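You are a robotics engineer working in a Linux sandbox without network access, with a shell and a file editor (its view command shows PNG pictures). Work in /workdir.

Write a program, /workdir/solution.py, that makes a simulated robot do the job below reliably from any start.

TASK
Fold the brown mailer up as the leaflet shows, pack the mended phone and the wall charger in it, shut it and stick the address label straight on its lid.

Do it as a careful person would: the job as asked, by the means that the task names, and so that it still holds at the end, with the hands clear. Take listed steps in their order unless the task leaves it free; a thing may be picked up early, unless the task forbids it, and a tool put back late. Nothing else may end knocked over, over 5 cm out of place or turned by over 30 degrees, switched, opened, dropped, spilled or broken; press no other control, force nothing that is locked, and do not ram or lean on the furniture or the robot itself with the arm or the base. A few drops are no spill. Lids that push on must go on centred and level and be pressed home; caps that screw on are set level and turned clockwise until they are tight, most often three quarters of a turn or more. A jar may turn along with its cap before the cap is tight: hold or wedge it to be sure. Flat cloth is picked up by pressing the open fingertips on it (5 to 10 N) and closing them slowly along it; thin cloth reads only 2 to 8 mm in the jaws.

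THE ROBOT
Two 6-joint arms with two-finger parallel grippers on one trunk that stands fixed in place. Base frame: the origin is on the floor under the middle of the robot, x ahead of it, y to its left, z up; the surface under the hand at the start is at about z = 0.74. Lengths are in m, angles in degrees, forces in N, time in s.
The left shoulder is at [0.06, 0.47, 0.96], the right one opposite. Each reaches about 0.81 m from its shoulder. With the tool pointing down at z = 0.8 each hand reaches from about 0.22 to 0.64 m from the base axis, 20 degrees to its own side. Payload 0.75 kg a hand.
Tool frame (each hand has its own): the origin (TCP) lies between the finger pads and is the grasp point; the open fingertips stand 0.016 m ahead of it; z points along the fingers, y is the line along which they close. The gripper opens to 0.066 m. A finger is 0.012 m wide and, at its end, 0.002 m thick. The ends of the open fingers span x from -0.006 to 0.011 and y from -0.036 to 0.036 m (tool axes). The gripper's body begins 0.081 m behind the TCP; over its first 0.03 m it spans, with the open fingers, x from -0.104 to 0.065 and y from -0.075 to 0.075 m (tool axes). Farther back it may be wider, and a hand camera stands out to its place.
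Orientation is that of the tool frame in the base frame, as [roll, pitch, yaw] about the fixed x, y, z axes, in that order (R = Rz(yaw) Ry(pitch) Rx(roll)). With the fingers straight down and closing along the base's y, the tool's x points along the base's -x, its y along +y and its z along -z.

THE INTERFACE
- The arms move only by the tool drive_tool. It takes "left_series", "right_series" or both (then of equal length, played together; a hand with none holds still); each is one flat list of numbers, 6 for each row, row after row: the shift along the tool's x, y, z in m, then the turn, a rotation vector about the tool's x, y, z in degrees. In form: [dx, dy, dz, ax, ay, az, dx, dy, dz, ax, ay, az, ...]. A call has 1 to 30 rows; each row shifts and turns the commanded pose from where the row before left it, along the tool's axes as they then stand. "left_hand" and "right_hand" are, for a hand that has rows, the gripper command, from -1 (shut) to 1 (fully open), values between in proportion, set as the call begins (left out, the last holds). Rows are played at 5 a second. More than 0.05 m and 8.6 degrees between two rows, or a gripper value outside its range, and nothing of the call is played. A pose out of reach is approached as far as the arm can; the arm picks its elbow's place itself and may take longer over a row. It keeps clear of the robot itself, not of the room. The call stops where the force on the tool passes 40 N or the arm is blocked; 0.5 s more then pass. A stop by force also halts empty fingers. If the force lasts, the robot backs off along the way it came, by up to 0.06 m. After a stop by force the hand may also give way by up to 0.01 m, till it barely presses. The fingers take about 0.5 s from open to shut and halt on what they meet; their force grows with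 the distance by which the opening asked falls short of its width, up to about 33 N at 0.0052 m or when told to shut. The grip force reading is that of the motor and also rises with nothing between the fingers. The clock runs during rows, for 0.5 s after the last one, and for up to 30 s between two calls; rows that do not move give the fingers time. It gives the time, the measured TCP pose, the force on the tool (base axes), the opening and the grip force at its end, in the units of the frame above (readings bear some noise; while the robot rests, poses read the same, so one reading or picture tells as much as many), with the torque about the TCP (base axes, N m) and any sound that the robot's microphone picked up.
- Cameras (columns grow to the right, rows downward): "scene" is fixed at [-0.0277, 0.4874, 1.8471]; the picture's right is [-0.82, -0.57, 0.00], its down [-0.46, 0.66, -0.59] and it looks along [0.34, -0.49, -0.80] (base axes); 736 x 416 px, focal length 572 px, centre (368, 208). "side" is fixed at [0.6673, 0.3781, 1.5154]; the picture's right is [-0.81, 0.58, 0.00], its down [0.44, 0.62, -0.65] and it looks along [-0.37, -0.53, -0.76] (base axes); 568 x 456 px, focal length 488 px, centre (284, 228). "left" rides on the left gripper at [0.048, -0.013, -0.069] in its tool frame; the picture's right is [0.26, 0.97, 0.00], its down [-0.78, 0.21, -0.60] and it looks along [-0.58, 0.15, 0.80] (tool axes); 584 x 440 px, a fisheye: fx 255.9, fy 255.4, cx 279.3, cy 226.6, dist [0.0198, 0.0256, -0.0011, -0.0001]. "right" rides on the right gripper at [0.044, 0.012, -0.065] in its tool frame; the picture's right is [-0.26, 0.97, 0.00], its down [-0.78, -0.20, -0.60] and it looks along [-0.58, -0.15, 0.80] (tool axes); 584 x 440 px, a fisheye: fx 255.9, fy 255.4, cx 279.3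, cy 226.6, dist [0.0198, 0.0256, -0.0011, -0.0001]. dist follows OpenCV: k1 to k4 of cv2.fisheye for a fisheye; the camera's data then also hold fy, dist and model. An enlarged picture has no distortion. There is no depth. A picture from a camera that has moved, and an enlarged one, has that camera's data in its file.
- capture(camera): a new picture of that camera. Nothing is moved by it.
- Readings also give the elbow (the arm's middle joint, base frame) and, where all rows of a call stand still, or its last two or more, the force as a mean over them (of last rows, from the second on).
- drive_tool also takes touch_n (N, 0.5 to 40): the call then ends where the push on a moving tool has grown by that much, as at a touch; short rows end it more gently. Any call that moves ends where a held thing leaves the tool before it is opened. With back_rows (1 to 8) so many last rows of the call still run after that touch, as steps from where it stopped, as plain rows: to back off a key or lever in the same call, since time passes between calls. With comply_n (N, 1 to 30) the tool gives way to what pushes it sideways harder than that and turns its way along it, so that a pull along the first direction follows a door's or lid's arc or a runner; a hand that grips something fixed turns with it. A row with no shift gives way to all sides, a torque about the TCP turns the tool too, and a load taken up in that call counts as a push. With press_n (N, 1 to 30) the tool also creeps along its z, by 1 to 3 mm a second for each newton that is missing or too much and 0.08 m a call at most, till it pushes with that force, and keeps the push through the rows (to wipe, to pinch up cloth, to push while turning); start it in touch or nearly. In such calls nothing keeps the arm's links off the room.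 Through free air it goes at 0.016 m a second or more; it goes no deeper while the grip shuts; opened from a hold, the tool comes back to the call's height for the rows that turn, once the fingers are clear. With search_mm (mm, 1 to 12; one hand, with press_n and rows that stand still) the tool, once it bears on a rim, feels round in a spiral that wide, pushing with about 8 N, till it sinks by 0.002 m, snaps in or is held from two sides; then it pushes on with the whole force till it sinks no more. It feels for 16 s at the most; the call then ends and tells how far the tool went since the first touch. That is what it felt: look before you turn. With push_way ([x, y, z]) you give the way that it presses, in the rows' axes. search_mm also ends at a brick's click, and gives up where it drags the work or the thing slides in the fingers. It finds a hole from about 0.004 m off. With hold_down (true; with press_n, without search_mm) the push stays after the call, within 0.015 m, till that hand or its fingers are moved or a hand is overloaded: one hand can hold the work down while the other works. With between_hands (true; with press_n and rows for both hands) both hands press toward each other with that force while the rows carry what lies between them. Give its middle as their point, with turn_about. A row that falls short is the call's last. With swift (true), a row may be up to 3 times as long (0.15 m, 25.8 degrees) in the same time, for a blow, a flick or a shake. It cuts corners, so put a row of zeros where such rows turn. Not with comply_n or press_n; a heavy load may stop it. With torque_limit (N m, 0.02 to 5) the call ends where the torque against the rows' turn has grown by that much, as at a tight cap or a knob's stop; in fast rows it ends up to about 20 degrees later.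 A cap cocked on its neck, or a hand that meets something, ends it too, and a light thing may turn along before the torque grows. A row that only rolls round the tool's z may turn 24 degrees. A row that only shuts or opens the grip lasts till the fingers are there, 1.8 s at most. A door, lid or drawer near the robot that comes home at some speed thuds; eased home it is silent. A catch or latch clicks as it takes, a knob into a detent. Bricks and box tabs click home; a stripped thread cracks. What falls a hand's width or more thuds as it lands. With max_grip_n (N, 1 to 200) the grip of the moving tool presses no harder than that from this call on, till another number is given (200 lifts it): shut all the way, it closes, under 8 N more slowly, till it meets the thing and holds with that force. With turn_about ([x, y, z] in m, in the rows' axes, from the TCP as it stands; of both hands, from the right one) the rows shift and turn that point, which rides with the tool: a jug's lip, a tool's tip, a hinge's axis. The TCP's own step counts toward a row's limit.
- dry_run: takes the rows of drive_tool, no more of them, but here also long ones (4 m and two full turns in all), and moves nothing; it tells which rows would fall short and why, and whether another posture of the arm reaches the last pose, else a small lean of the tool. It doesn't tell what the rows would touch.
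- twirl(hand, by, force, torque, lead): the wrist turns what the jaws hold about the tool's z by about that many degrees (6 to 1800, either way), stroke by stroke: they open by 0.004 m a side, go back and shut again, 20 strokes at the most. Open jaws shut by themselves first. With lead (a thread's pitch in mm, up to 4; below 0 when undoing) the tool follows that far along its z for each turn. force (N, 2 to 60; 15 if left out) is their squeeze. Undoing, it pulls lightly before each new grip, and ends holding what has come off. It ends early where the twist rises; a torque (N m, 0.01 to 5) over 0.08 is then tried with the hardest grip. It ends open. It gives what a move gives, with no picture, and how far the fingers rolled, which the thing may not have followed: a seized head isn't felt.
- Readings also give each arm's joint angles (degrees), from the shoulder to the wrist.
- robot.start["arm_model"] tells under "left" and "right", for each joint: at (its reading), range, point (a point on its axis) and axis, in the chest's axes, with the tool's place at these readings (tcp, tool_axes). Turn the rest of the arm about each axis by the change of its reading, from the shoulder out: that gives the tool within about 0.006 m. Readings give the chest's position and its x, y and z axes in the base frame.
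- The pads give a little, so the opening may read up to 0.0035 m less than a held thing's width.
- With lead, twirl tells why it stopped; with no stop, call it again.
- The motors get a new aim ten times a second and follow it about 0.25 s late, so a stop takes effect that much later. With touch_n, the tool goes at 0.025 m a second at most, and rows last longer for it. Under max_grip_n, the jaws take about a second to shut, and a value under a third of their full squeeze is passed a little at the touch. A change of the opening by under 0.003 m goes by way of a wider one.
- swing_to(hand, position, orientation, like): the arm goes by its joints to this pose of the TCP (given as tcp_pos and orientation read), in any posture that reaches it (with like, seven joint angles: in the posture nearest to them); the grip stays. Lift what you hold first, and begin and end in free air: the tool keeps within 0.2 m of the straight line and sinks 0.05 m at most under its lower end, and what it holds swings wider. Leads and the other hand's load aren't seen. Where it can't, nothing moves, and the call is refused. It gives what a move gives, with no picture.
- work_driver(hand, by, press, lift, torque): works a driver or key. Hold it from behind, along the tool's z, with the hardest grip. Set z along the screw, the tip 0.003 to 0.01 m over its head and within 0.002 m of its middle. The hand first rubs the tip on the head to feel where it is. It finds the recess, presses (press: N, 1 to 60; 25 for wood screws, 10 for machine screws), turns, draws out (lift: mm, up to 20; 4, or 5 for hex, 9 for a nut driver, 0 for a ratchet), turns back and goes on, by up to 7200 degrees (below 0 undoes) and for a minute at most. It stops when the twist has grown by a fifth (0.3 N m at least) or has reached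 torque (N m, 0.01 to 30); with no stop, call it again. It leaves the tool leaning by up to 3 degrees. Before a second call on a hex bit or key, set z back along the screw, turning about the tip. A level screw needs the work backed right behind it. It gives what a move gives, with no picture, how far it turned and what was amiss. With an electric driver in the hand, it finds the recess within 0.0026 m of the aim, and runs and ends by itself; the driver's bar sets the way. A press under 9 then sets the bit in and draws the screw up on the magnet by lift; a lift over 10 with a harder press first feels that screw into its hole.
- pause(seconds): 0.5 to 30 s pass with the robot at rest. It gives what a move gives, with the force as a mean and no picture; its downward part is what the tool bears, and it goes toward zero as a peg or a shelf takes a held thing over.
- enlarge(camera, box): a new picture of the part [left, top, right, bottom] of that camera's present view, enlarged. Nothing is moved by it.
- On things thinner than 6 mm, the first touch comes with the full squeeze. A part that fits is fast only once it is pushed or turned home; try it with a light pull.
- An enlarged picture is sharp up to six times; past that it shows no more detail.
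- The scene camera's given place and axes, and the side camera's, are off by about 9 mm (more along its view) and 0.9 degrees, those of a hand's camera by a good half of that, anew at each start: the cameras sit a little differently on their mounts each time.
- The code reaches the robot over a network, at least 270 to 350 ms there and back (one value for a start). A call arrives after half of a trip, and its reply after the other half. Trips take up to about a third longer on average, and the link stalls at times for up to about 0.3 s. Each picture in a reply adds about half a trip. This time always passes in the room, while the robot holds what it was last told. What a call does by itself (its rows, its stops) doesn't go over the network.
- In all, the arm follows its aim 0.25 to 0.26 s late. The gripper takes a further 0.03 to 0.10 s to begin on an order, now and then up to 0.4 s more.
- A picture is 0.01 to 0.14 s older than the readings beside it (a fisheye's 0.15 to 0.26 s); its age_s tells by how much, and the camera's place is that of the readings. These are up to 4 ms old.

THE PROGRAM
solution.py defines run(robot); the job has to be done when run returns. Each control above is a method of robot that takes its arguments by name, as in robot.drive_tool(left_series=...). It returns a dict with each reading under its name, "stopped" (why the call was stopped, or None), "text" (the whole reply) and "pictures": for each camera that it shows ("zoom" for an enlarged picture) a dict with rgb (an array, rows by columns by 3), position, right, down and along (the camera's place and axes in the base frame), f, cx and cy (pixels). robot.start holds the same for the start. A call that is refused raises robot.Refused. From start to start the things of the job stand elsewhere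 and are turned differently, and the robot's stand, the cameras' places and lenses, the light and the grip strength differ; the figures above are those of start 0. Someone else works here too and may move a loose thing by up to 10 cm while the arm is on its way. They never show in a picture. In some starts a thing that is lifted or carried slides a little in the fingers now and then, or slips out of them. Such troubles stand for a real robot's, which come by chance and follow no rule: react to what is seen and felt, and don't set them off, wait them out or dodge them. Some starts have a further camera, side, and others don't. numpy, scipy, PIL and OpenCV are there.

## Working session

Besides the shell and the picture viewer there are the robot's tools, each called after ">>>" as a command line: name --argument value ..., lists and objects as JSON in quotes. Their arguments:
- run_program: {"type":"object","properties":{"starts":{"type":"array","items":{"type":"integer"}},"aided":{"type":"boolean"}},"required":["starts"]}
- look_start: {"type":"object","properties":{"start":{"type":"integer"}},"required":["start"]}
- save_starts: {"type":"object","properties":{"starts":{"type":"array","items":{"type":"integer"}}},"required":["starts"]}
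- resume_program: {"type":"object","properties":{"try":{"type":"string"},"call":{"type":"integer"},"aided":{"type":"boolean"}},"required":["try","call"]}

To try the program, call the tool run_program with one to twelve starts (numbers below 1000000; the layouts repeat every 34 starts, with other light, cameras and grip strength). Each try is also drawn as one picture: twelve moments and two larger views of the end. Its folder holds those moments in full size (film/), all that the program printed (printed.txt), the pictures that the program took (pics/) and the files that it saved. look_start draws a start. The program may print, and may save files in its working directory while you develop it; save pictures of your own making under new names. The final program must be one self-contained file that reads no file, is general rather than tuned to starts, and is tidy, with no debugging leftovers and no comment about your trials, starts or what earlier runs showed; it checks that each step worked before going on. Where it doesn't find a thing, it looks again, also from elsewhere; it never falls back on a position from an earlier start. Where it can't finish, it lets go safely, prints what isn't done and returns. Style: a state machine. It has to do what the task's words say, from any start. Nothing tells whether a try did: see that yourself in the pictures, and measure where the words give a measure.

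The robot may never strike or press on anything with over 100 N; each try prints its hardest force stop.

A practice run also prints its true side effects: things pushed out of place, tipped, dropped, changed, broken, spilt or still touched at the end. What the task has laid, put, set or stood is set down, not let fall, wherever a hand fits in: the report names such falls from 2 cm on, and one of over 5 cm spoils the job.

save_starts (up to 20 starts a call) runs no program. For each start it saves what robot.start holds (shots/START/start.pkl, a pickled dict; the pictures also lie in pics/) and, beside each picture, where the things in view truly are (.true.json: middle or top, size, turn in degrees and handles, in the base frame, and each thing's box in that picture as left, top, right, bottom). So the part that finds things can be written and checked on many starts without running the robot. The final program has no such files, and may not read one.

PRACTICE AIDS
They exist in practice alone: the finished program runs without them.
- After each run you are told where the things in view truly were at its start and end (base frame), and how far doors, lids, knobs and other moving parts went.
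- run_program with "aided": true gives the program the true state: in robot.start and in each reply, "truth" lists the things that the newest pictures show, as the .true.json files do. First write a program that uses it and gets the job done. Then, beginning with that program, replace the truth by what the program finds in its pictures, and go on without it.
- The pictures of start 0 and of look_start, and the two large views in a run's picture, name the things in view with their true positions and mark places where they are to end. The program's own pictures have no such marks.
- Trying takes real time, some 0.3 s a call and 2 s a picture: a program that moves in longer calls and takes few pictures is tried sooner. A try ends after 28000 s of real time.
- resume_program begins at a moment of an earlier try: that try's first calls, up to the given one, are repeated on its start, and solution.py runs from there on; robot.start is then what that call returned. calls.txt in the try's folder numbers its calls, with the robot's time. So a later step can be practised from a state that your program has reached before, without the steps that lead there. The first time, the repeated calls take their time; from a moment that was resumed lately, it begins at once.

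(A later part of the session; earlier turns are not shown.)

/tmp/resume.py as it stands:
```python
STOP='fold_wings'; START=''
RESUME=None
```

View /workdir/view/a.png

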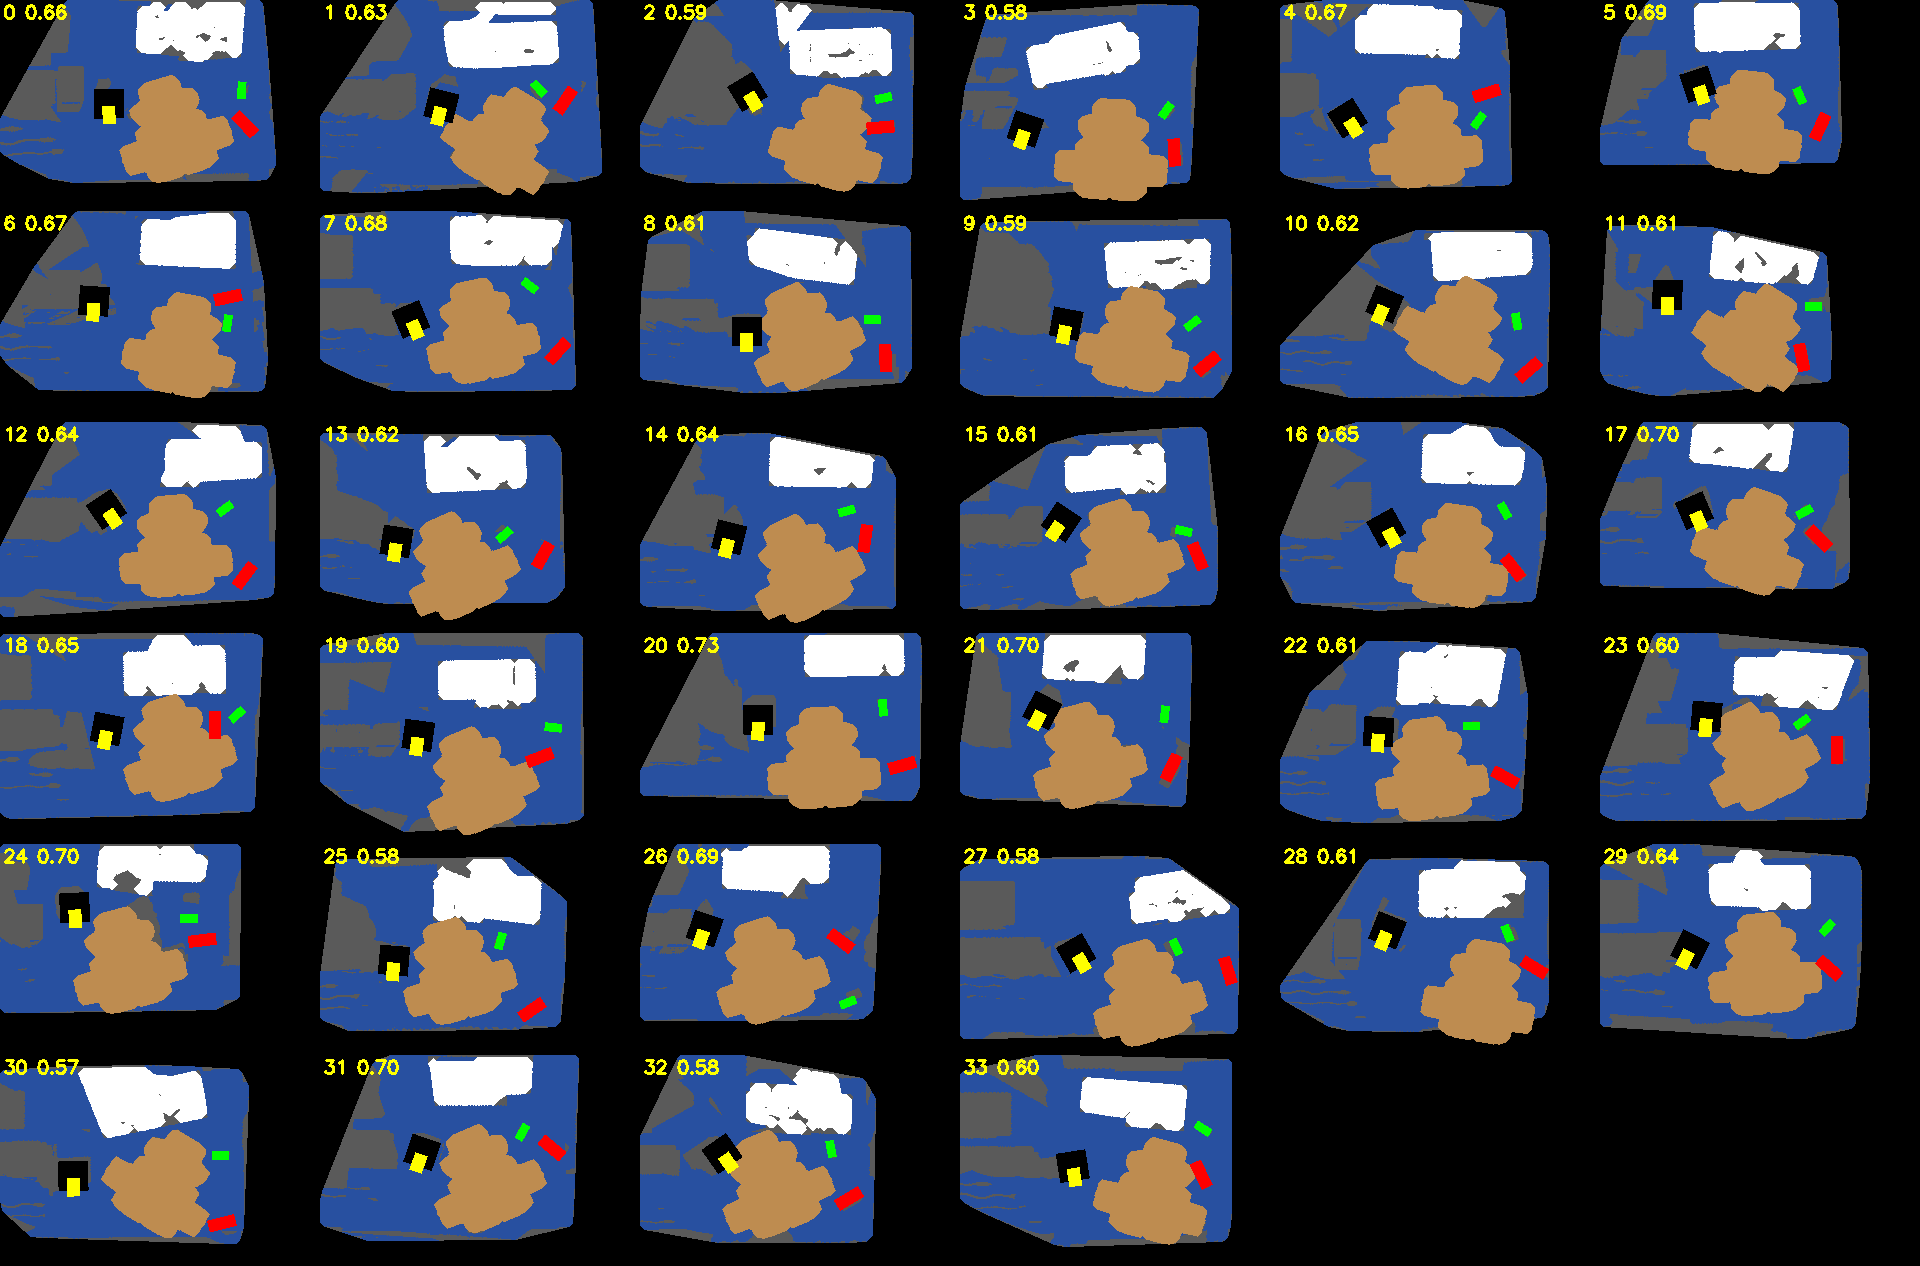

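```bash
cd /workdir; ls; wc -l src/*.py; cat mk.sh
```

```text
__pycache__
cal12.pkl
exp
mk.sh
old
pics
runs
shots
solution.py
src
src_ctx6
src_ctx7
start0
tools
view
   130 src/base.py
   103 src/bench.py
   124 src/card.py
    68 src/dev5.py
   167 src/eyes.py
   449 src/job.py
   269 src/motion.py
   301 src/plan.py
   157 src/poses.py
    53 src/room.py
    23 src/run5.py
    44 src/shape.py
   109 src/sight.py
    21 src/truth5.py
  2018 total
# sh mk.sh truth|eyes STOP [RUN CALL [START]]
cd /workdir
python3 - "$2" "$3" "$4" "$5" <<'P' > /tmp/resume.py
import sys,glob,pickle
print('STOP=%r; START=%r'%(sys.argv[1],sys.argv[4]))
if sys.argv[2]:
    n=int(sys.argv[3]); snaps,keep=pickle.load(open(glob.glob('runs/'+sys.argv[2]+'*')[0]+'/snaps.pkl','rb')); print('RESUME=',(n,snaps[n],keep))
else: print('RESUME=None')
P
cd src; cat base.py motion.py shape.py card.py room.py eyes.py $(ls track.py things.py 2>/dev/null) poses.py bench.py sight.py plan.py job.py ${EXP:+../$EXP} /tmp/resume.py dev5.py ${1}5.py run5.py > ../solution.py; cd ..; python3 -m py_compile solution.py
```

```bash
cd /workdir; cat src/job.py
```

```text
# ---------------------------------------------------------------- the job

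ROLLING = ((80, 97, 14, 45, 0.5), (68, 91, 12, 45, 1), (58, 82, 8, 47, 1.5), (51, 71, 4, 48, 2), (48, 60, 0, 49, 2),
           (47, 50, 0, 48, 1), (52, 38, 0, 42, 1), (58, 26, 0, 34, 1), (59, 11, 0, 32, 0))   # u, z, lean, opening, force
TILTING = ((-35, 16, 0), (-20, 16, 3), (-5, 16, 15), (8, 17, 28), (16, 20, 36), (24, 23, 36))
TUCKING = ((28, 68, 26, 38), (35, 82, 33, 36), (42, 96, 40, 35), (49, 108, 46, 34), (57, 116, 50, 34), (66, 114, 51, 32),
           (74, 108, 49, 24), (80, 102, 47, 15))


class Job(Planner):
    """The states. Each looks, does what is left of its step, checks it and names the next state."""

    def __init__(self, robot):
        super().__init__(robot)
        self.packed = []

    def survey(self):
        """Find the blank, look at it from all round to learn the true places of hands and cameras, and map the table."""
        for side, arm in self.arm.items():
            self.swing(side, arm.q)
        score, box = find_blank([self.capture(name) for name in self.cameras])
        self.box = box if score > 0.35 else on_table(0.3, 0, -90)
        pictures = self.tour()
        self.keep('tour', pictures)  #dev
        score, self.box = find_blank(pictures)
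        if score < 0.3 or self.calibrate(pictures) < 5:
            raise Trouble('the flat mailer is not found')
        pictures = [p for p in pictures if p.name in SIDES or p.name in self.trusted]
        things = self.find_all(pictures)
        self.room = Room(*relief(pictures, self.box, things), things)
        return 'clear_table'

    def clear_table(self):
        """Set aside goods that lie close to the blank or where the open lid will be."""
        self.clear_away(np.vstack([card_points(self.box, self.folds), grid(np.arange(0.3, 0.58, 0.012), np.arange(-0.12, 0.2, 0.012), [TABLE])]))
        return 'crease_walls'

    def expect(self, least, *creases):
        """Look at these creases; they have to be folded at least so far."""
        self.look(*creases)
        for crease in creases:
            if self.folds[crease] < least:
                raise Trouble(f'the {crease} stands at {self.folds[crease]:.0f} degrees')

    def crease_walls(self):
        """Lever the back wall and the front wall up till they stay high enough to be pushed."""
        self.look(*WALLS)
        for wall, least in (('back', 22), ('front', 32)):
            before = self.folds[wall]
            if before < least:
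                self.lever(wall)
                self.expect(before + 3, wall)
                return 'crease_walls'
        return 'stand_front'

    def lever(self, wall):
        """Grip an ear by its edges, with one fingertip in the slit beside it, and turn it about its wall's crease."""
        side, *grip = self.make_room({(s, u, spin): [(s, across_ear(s, wall, u, spin, a), OPEN) for a in (-1, 25, 54)]
                                      for u in (97, -97) for spin in (0, 180) for s in BOTH})
        at = lambda *args, **more: across_ear(side, wall, *grip, *args, **more)
        self.park(OTHER[side])
        self.reach(side, at(z=18 + 59 * sind(self.folds[wall])), OPEN)
        self.work(side, [at(z=16)], step=0.015)
        self.work(side, [at(z=7)], step=0.004)
        self.settle(side)
        self.work(side, [at()], step=0.003)
        self.bear_down(13, side)
        gap = self.close(side, 0.04, 18, wait=7) * 1000
        v = 50.5 + (66 - gap) / 2
        self.st('squeezed', side)  #dev
        self.work(side, [at(a, 2, v, gap) for a in range(6, 55, 6)], (0, 0, -6), sliding=True)
        self.st('turned', side)  #dev
        self.work(side, [at(54, 3, v - 4)], (0, 0, 0), OPEN, wait=1, sliding=True)
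        self.work(side, [at(54, 7, v - 14), at(45, 50, v - 30)], step=0.015, sliding=True)
        self.st('left', side)  #dev
        self.folds[wall] = 0.62 * (self.folds[wall] + 39)

    def stand_front(self):
        """Push the front wall over, with the floor held down, so far that it stays upright."""
        floor = lambda s: (s, on_card(s, 50, 32, (22, 0)), 0)
        side = self.make_room({s: [floor(OTHER[s]), (s, before_front(s, 35), 0), (s, on_front(s, 155), 0)] for s in BOTH})
        other = OTHER[side]
        self.let_go()
        self.park(side)
        self.press(16, floor(other))
        start = self.folds['front']
        self.travel(side, self.box @ raised(before_front(side, start), 45), 0)
        self.work(side, [before_front(side, start)], step=0.015)
        self.settle(side, within=0.002)
        for a in (a for a in (60, 90, 120, 140, 150, 155) if a > start):
            push = 2.5 * self.box[:3, :3] @ [0, sind(a), cosd(a)]
            self.go({side: [self.box @ on_front(side, x) for x in np.linspace(start, a, 4)[1:]]}, step=0.012,
                    force={side: push, other: -16 * UP - push * [0.3, 0.3, 0]})
            start = a
        self.st('front')  #dev
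        self.go({side: [self.box @ on_front(side, a) for a in np.linspace(155, 70, 8)]}, force={side: np.zeros(3), other: -16 * UP})
        self.work(side, [raised(on_front(side, 70), 40)])
        self.folds['front'] = 80
        self.lift_off(other)
        self.park(other, side)
        self.expect(72, 'front')
        return 'stand_back'

    def stand_back(self):
        """Push the lid over from behind, so far that the back wall stays upright."""
        self.look('back')
        start = min(self.folds['back'], 80) - 9
        wall = lambda s: (s, on_card(s, 160, 0, (25, 0), 180), 0.06)
        side = self.make_room({s: [wall(OTHER[s]), (s, backed(behind_back(s, start), 45), 0)]
                               + [(s, behind_back(s, a), 0) for a in (start, 60, 90, 125, 162)] for s in BOTH})
        self.let_go()
        self.press(15, wall(OTHER[side]))
        self.travel(side, self.box @ backed(behind_back(side, start), 45), 0)
        self.work(side, [behind_back(side, start)], step=0.015)
        for a, force in ((90, 0.5), (120, 1), (146, 3), (162, 15)):
            self.work(side, [behind_back(side, x) for x in np.linspace(start, a, 7)], force * np.array([0, -sind(a), cosd(a)]),
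                      step=0.025, wait=1)
            start = a
        self.st('back')  #dev
        self.work(side, [behind_back(side, 146)], (0, 0, 0))
        self.work(side, [behind_back(side, a) for a in np.linspace(140, 80, 10)] + [backed(behind_back(side, 80), 80)])
        self.folds['back'] = 81
        self.lift_off(OTHER[side])
        self.park(OTHER[side], side)
        self.expect(70, 'back')
        return 'fold_ears'

    def steady(self, side, needs, *grip):
        """Have the other hand hold the mailer down where this one has room for its needs."""
        self.hold(OTHER[side], *grip)
        self.make_room({side: needs})
        self.bear_down(8, OTHER[side])
        self.follow()

    def fold_ears(self):
        """Push each ear in past square, so that it springs back to square."""
        for side in SIDES:
            for wall, v in WALLS.items():
                ear = f'{side} {wall} ear'
                if self.folds[ear] > 74:
                    continue
                start = self.folds[ear]
                near = on_ear(side, wall, start, 14)
                self.steady(side, [(side, T, 0) for T in (backed(near, 40), near)]
                            + [(side, on_ear(side, wall, a), 0) for a in (0, 30, 60, 90, 160)])
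                self.travel(side, self.box @ backed(near, 40), 0)
                self.work(side, [near], step=0.015)
                self.settle(side, within=0.002)
                for a in (a for a in (45, 100, 130, 160) if a > start):
                    self.work(side, [on_ear(side, wall, x) for x in np.linspace(start, a, 5)[1:]], (-sind(a), -v * cosd(a), 0), step=0.012)
                    self.follow()
                    start = a
                self.st(ear, side)  #dev
                self.work(side, [on_ear(side, wall, a) for a in (135, 110, 95, 85)] + [backed(on_ear(side, wall, 85), 60)], (0, 0, 0), step=0.012)
                self.folds[ear] = 82
                self.expect(74, ear)
            self.right_back(side)
        return 'fold_sides'

    def right_back(self, side):
        """Ease the back wall upright again, if it has been drawn back."""
        if self.folds['back'] < 79 and self.holder == OTHER[side]:
            near = on_back(side, self.folds['back'], 12)
            self.steady(side, [(side, T, 0) for T in (backed(near, 70), near)])
            self.travel(side, self.box @ backed(near, 70), 0)
            self.work(side, [near], step=0.02)
            self.work(side, [on_back(side, 96)], (0, -1, 0), step=0.005)
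            self.work(side, [on_back(side, 80, 6)], (0, 0, 0), step=0.004)
            self.work(side, [backed(on_back(side, 80, 10), 70)])
            self.folds['back'] = 81
            self.look('back')

    def fold_sides(self):
        """Raise each outer wall and roll its inner wall over the ears till the tab clicks into its slot."""
        for side in BOTH:
            chain = [f'{side} {part}' for part in ('outer', 'top', 'inner')]
            if self.folds[chain[0]] > 80:
                continue
            self.steady(side, [(side, T, 0) for T in (under_side(side, 235), under_side(side, 182), on_side(side, 50), on_side(side, 92))]
                        + [(side, astride_side(side, *ROLLING[k][:4]), 0.049) for k in (0, -1)] + [(side, on_rim(side, 60), 0)])
            self.raise_side(side)
            self.roll_side(side)
            self.folds.update(dict.fromkeys(chain, 90))
            self.folds.update({f'{side} front ear': 90, f'{side} back ear': 90, 'back': 86})
            self.park(side)
            self.expect(80, chain[0])
        return 'fold_wings'

    def raise_side(self, side):
        """Tilt the mailer so that a finger gets under the flat side, and sweep that up."""
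        other = OTHER[side]
        home, start = self.arm[other].goal, self.folds[f'{side} outer']
        reach, most = (0.212, 12) if self.folds[f'{other} outer'] < 45 else (0.09, 15)
        edge = self.box @ pose([-SIGN[side] * reach, 0, 0])
        tilted = lambda a: edge @ pose(R=rot([0, -SIGN[side] * np.radians(a), 0])) @ inv(edge) @ home
        self.travel(side, self.box @ under_side(side, 235), 0)
        self.go({other: [tilted(a) for a in (4, 8, most)]}, force={other: np.zeros(3)})
        self.work(side, [under_side(side, 182)], step=0.012)
        self.go({side: [self.box @ on_side(side, a) for a in (22, 30, 38)], other: [tilted(a) for a in (8, 4, 0)]}, step=0.012)
        self.bear_down(8, other)
        self.follow()
        self.st('lowered')  #dev
        for a in (65, 92):
            self.work(side, [on_side(side, a - d) for d in (18, 9, 0)], (-0.7 * sind(a), 0, 0.7 * cosd(a)), step=0.015)
            self.follow()
        self.st('up')  #dev
        self.look(near=side)

    def roll_side(self, side):
        """One finger keeps the outer wall up while the other turns the inner wall down and closes it against the ears."""
        at = lambda *args: astride_side(side, *args)
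        gently = {'max_grip_n': 25, 'sliding': True}
        self.work(side, [at(88, 100, 15, 0)])
        self.settle(side, within=0.002, tries=2)
        for u, z, lean, gap, force in ROLLING:
            self.work(side, [at(u, z, lean, gap)], (0, 0, -force), gap / 1000, step=0.008, **gently)
            if z in (71,50,11): self.st('roll',side)  #dev
        self.work(side, [at(90 - gap, z, 0, gap) for gap, z in ((26, 11), (20, 13), (14, 15), (9, 17))], (0, 0, 1), 0,
                  step=0.004, wait=3, **gently)
        self.st('closed', side)  #dev
        clicks = self.clicks
        for k, (top, S, F) in enumerate(((17, 8, 15), (35, 12, 17), (35, 7, 14), (35, 20, 17))):
            if k:
                self.work(side, [at(78.5, 10, 0, 13)], (0, 0, 0), 0.013, sliding=True, wait=2)
                self.st('eased', side)  #dev
                self.work(side, [at(78.5, top, 0, 13)], step=0.01, sliding=True)
            self.close(side, 0, S, wait=4)
            self.work(side, [at(81, 6, 0, 9)], (0, 0, -F), step=0.003, sliding=True, wait=1)
            self.st(f'down{S}', side)  #dev
            if self.clicks > clicks:
                break
        self.relax(side)
        self.close(side, 0.03)
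        self.st('open', side)  #dev
        self.work(side, [at(69, 80, 0, 30)])
        self.work(side, [on_rim(side, 70)], gap=0, turn=8)
        self.settle(side)
        self.work(side, [on_rim(side, 61)], step=0.003)
        self.bear_down(9, side)
        self.st('rim', side)  #dev
        self.lift_off(side)

    def fold_wings(self):
        """Push each wing of the lid in past square."""
        for side, grip in (('left', (45, 25)), ('right', (20, 12))):
            wing = f'{side} wing'
            if self.folds[wing] > 84:
                continue
            start = self.folds[wing]
            near = on_wing(side, start, 34)
            self.steady(side, [(side, T, 0) for T in (backed(near, 50), near, on_wing(side, 70), on_wing(side, 172))], *grip)
            self.travel(side, self.box @ backed(near, 50), 0)
            self.work(side, [near], step=0.015)
            self.settle(side, within=0.002)
            for a in (a for a in (20, 45, 70, 100, 130, 160, 172) if a > start):
                self.work(side, [on_wing(side, x) for x in np.linspace(start, a, 4)], (-1.6 * sind(a), -1.6 * cosd(a), 0), step=0.012)
                self.follow()
                start = a
            self.st(wing, side)  #dev
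            self.work(side, [on_wing(side, a) for a in (150, 130, 110, 95, 85)] + [backed(on_wing(side, 85), 60)], (0, 0, 0), step=0.012)
            self.folds[wing] = 94
            self.expect(84, wing)
        return 'fold_tuck'

    def fold_tuck(self):
        """Crease the tuck flap and lean the lid back, out of the way of the packing."""
        side = 'right'
        at = lambda lid, tuck: pinching_tuck(side, self.folds['back'], lid, tuck)
        self.look('lid', 'tuck')
        start = np.array([self.folds['lid'], self.folds['tuck']])
        self.steady(side, [(side, T, OPEN) for T in (backed(at(*start), 40), at(-46, 62), at(-92, 125))], 20, 12)
        self.travel(side, self.box @ backed(at(*start), 40), OPEN)
        self.work(side, [at(*start)], step=0.015)
        self.settle(side, within=0.002)
        if self.close(side, 0, wait=4) < 0.0008:
            raise Trouble('the tuck flap is not between the fingers')
        there_and_back = [*np.linspace(start, (-92, 125), 9)[1:], (-72, 98), (-52, 72)]
        self.work(side, [at(*folds) for folds in there_and_back], step=0.015, sliding=True)
        self.close(side, 0.04)
        self.go({side: backed(self.arm[side].goal, 50)})
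        self.folds.update(lid=-48, tuck=66)
        self.park(side)
        self.look('lid', 'tuck')
        if self.folds['lid'] > -35 or self.folds['tuck'] < 50:
            raise Trouble('the lid does not stay back')
        return 'pack'

    def pack(self):
        """Lay the phone on the floor of the box and the charger on the phone."""
        for name, floor in zip(GOODS, (CARD, CARD + SIZES['phone'][2])):
            if name in self.packed:
                continue
            self.look()
            self.find(name)
            grips = self.grips(name) or self.grips(name, mailer=False)
            if not grips:
                self.let_go()
                self.fetch(name)
            (lean, frame), spot = next(iter(grips.items())), pose([0, 0.003, floor])
            ways = {k: [('right', spot @ turn @ gripping(lean, z), 0.056) for z in (6, 90)] for k, turn in enumerate(HALF_TURNS)}
            turn = self.make_room(ways, off=[frame @ gripping(lean, z) for z in (5, 50)])
            self.let_go()
            if lean not in self.grips(name):
                self.fetch(name)
            self.pick(name, lean)
            self.go({'right': raised(self.arm['right'].goal, 30)}, step=0.015)
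            self.look()
            self.put(name, self.box @ spot @ HALF_TURNS[turn] @ gripping(lean, 6), 85 - floor * 1000)
            self.check_packed(name, self.box @ spot)
            self.packed.append(name)
        self.park('right')
        return 'shut'

    def shut(self):
        """Swing the lid over and steer the tuck flap in behind the front wall, while the other hand steadies the box."""
        side, other = 'right', 'left'
        self.look('lid', 'tuck')
        lid, stages = self.folds['lid'], TUCKING
        if lid < 85:
            first = behind_lid(side, lid, 16, 0, 22) if lid < 20 else astride_lid(side, lid, self.folds['tuck'], 30, 38)[0]
            poses = [backed(first, 60), first, behind_lid(side, *TILTING[-1]), astride_lid(side, *TUCKING[3])[0], on_lid(side, 91, -9)]
            self.make_room({side: [(other, steadying(other, 60), 0.06)] + [(side, T, OPEN) for T in poses]})
            self.let_go()
            self.press(8, (other, steadying(other, 61.5), 0.06))
            self.travel(side, self.box @ poses[0], OPEN)
            self.work(side, [first], step=0.015)
            self.settle(side, within=0.003)
            if lid < 20:
                self.work(side, [behind_lid(side, *p) for p in [(lid, 16, 0), *TILTING] if p[0] >= lid], (0, -0.7, 0), step=0.015)
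            else:
                stages = [(max(lid, p[0]), *p[1:]) for p in TUCKING[1:]]
            for stage in stages:
                T, gap = astride_lid(side, *stage)
                force = np.interp(stage[0], [28, 66], [0.7, 2.8])
                self.work(side, [T], (0, -0.1 * force, -force), gap, step=0.01, max_grip_n=12, sliding=True, wait=1)
            self.st('astride', side)  #dev
            self.work(side, [on_lid(side, 82)], gap=OPEN, sliding=True)
            self.work(side, [on_lid(side, 91)], (0, 0, -7), step=0.004, sliding=True, wait=1)
            self.work(side, [on_lid(side, 91, -9)], turn=4)
            self.work(side, [on_lid(side, 91, -9, 54)], gap=0.048, max_grip_n=5, wait=5, sliding=True)
            self.close(side, OPEN)
            self.lift_off(*SIDES)
            self.folds.update(lid=91, tuck=88, back=89, front=89)
            self.park(*BOTH)
            self.expect(85, 'lid')
        return 'stick_label'

    def stick_label(self):
        """Peel the label off its feeder, lay it on the lid from its far end on and press that end down."""
        self.look()
        frame = raised(self.find('label'), 75)
        taking = lambda grip: [('left', pinching_label(*grip, back, up), 0.024) for back, up in ((0, 0), (26, 0), (20, 60))]
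        margins = {grip: self.hand_margin([frame], taking(grip), but=['label'])[0] for grip in LABEL_GRIPS}
        watching = on_label(85, 40, 55)
        pressing = [('right', T, 0.034) for T in (watching, on_label(), dabbing(-30), dabbing(30))]
        grip = self.make_room({grip: pressing + [('left', laying(grip, *p), 0.008) for p in ((43, 30), (25,), (8,), (8, 0, 22))]
                               for grip, margin in margins.items() if margin >= min(0.004, max(margins.values()))})
        self.take_label(frame, grip)
        self.travel('right', self.box @ watching, 0)
        self.travel('left', self.box @ laying(grip, 43, 30))
        self.look()
        self.work('left', [laying(grip, 43, 10)], step=0.01)
        self.settle('left')
        fix = self.label_in_hand(grip)
        at = lambda *args: laying(grip, *args) @ fix
        self.work('left', [at(43, 8)], step=0.005, turn=3)
        self.settle('left')
        self.st('over')  #dev
        self.work('left', [at(a) for a in (43, 35, 27, 20, 14)] + [at(8, 0, -1)], step=0.005, sliding=True)
        self.borrowed = None
        self.work('right', [on_label(z=19), on_label(z=5)])
        self.work('right', [on_label(z=-1)], step=0.003)
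        self.bear_down(5, 'right')
        self.close('left', 0.008)
        self.work('left', [at(8, 0, 20)], step=0.004, sliding=True)
        self.work('left', [at(8, 50, 30)], sliding=True)
        self.park('left')
        self.lift_off('right')
        return 'press_label'

    def take_label(self, frame, grip):
        at = lambda back, up=0: frame @ pinching_label(*grip, back, up)
        self.travel('left', at(32, 35), 0.024)
        self.settle('left', within=0.002)
        before, frame = frame, raised(self.find('label', near='left'), 75)
        if np.divide(apart(before, frame), (0.015, 10)).max() > 1:
            raise Trouble('the label has been moved')
        self.go({'left': at(24)})
        self.settle('left')
        self.go({'left': at(0)}, step=0.008)
        self.settle('left')
        self.close('left', 0, wait=4)
        self.st('pinched', 'left')  #dev
        self.borrowed = 'left', at(0)
        self.arm['left'].load = label_in_fingers(grip), np.array([0.052, 0.074, 0.002])
        self.go({'left': [at(2, 8), at(6, 25)]}, step=0.005)
        self.go({'left': at(20, 70)}, step=0.01)

    def press_label(self):
        """Press the label on all over, from its far end to its near end."""
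        self.look()
        self.travel('right', self.box @ dabbing(30, 20), 0.034)
        for v, gap in ((30, 0.034), (10, 0.034), (-10, 0.034), (-30, 0.034), (-30, 0), (-5, 0)):
            self.work('right', [dabbing(v, 10)], (0, 0, 0), gap)
            self.work('right', [dabbing(v, 3), dabbing(v, -1)], step=0.004)
            self.bear_down(5, 'right')
            self.work('right', [dabbing(v, 10)], (0, 0, 0), step=0.006)
        self.park(*BOTH)
        self.expect(85, 'lid')
        self.check_label()
        return 'done'

    def recover(self):
        """Set down what is held, get both hands clear of the work and see how it stands."""
        self.holder = None
        self.relax(*SIDES)
        if self.borrowed:
            (side, T), self.borrowed = self.borrowed, None
            if self.arm[side].gap > 0.008 or side == 'left':
                self.travel(side, raised(T, 35))
                self.go({side: T}, step=0.008, sliding=True)
        for side, arm in self.arm.items():
            if arm.squeeze > 3 and arm.gap > 0.0008:
                self.close(side, min(OPEN, arm.gap + 0.02))
            if arm.T[2, 3] < TABLE + 0.14:
                self.back_off(side)
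        self.park(*SIDES)
        if self.room:
            self.look(*CREASES)


def run(robot):
    job, state, failures = Job(robot), 'survey', Counter()
    while state != 'done':
        try:
            state = getattr(job, state)()
        except Again:
            failures[state] += 1
        except (Trouble, robot.Refused) as trouble:
            print(f'{state}: {trouble}')
            failures[state] += 0.4 if isinstance(trouble, Slipped) else 1
            try:
                job.recover()
            except (Trouble, robot.Refused) as more:
                print(f'getting clear: {more}')
        if failures[state] > 6:
            print(f'The job is not done: it stops at the step {state}.')
            return
```

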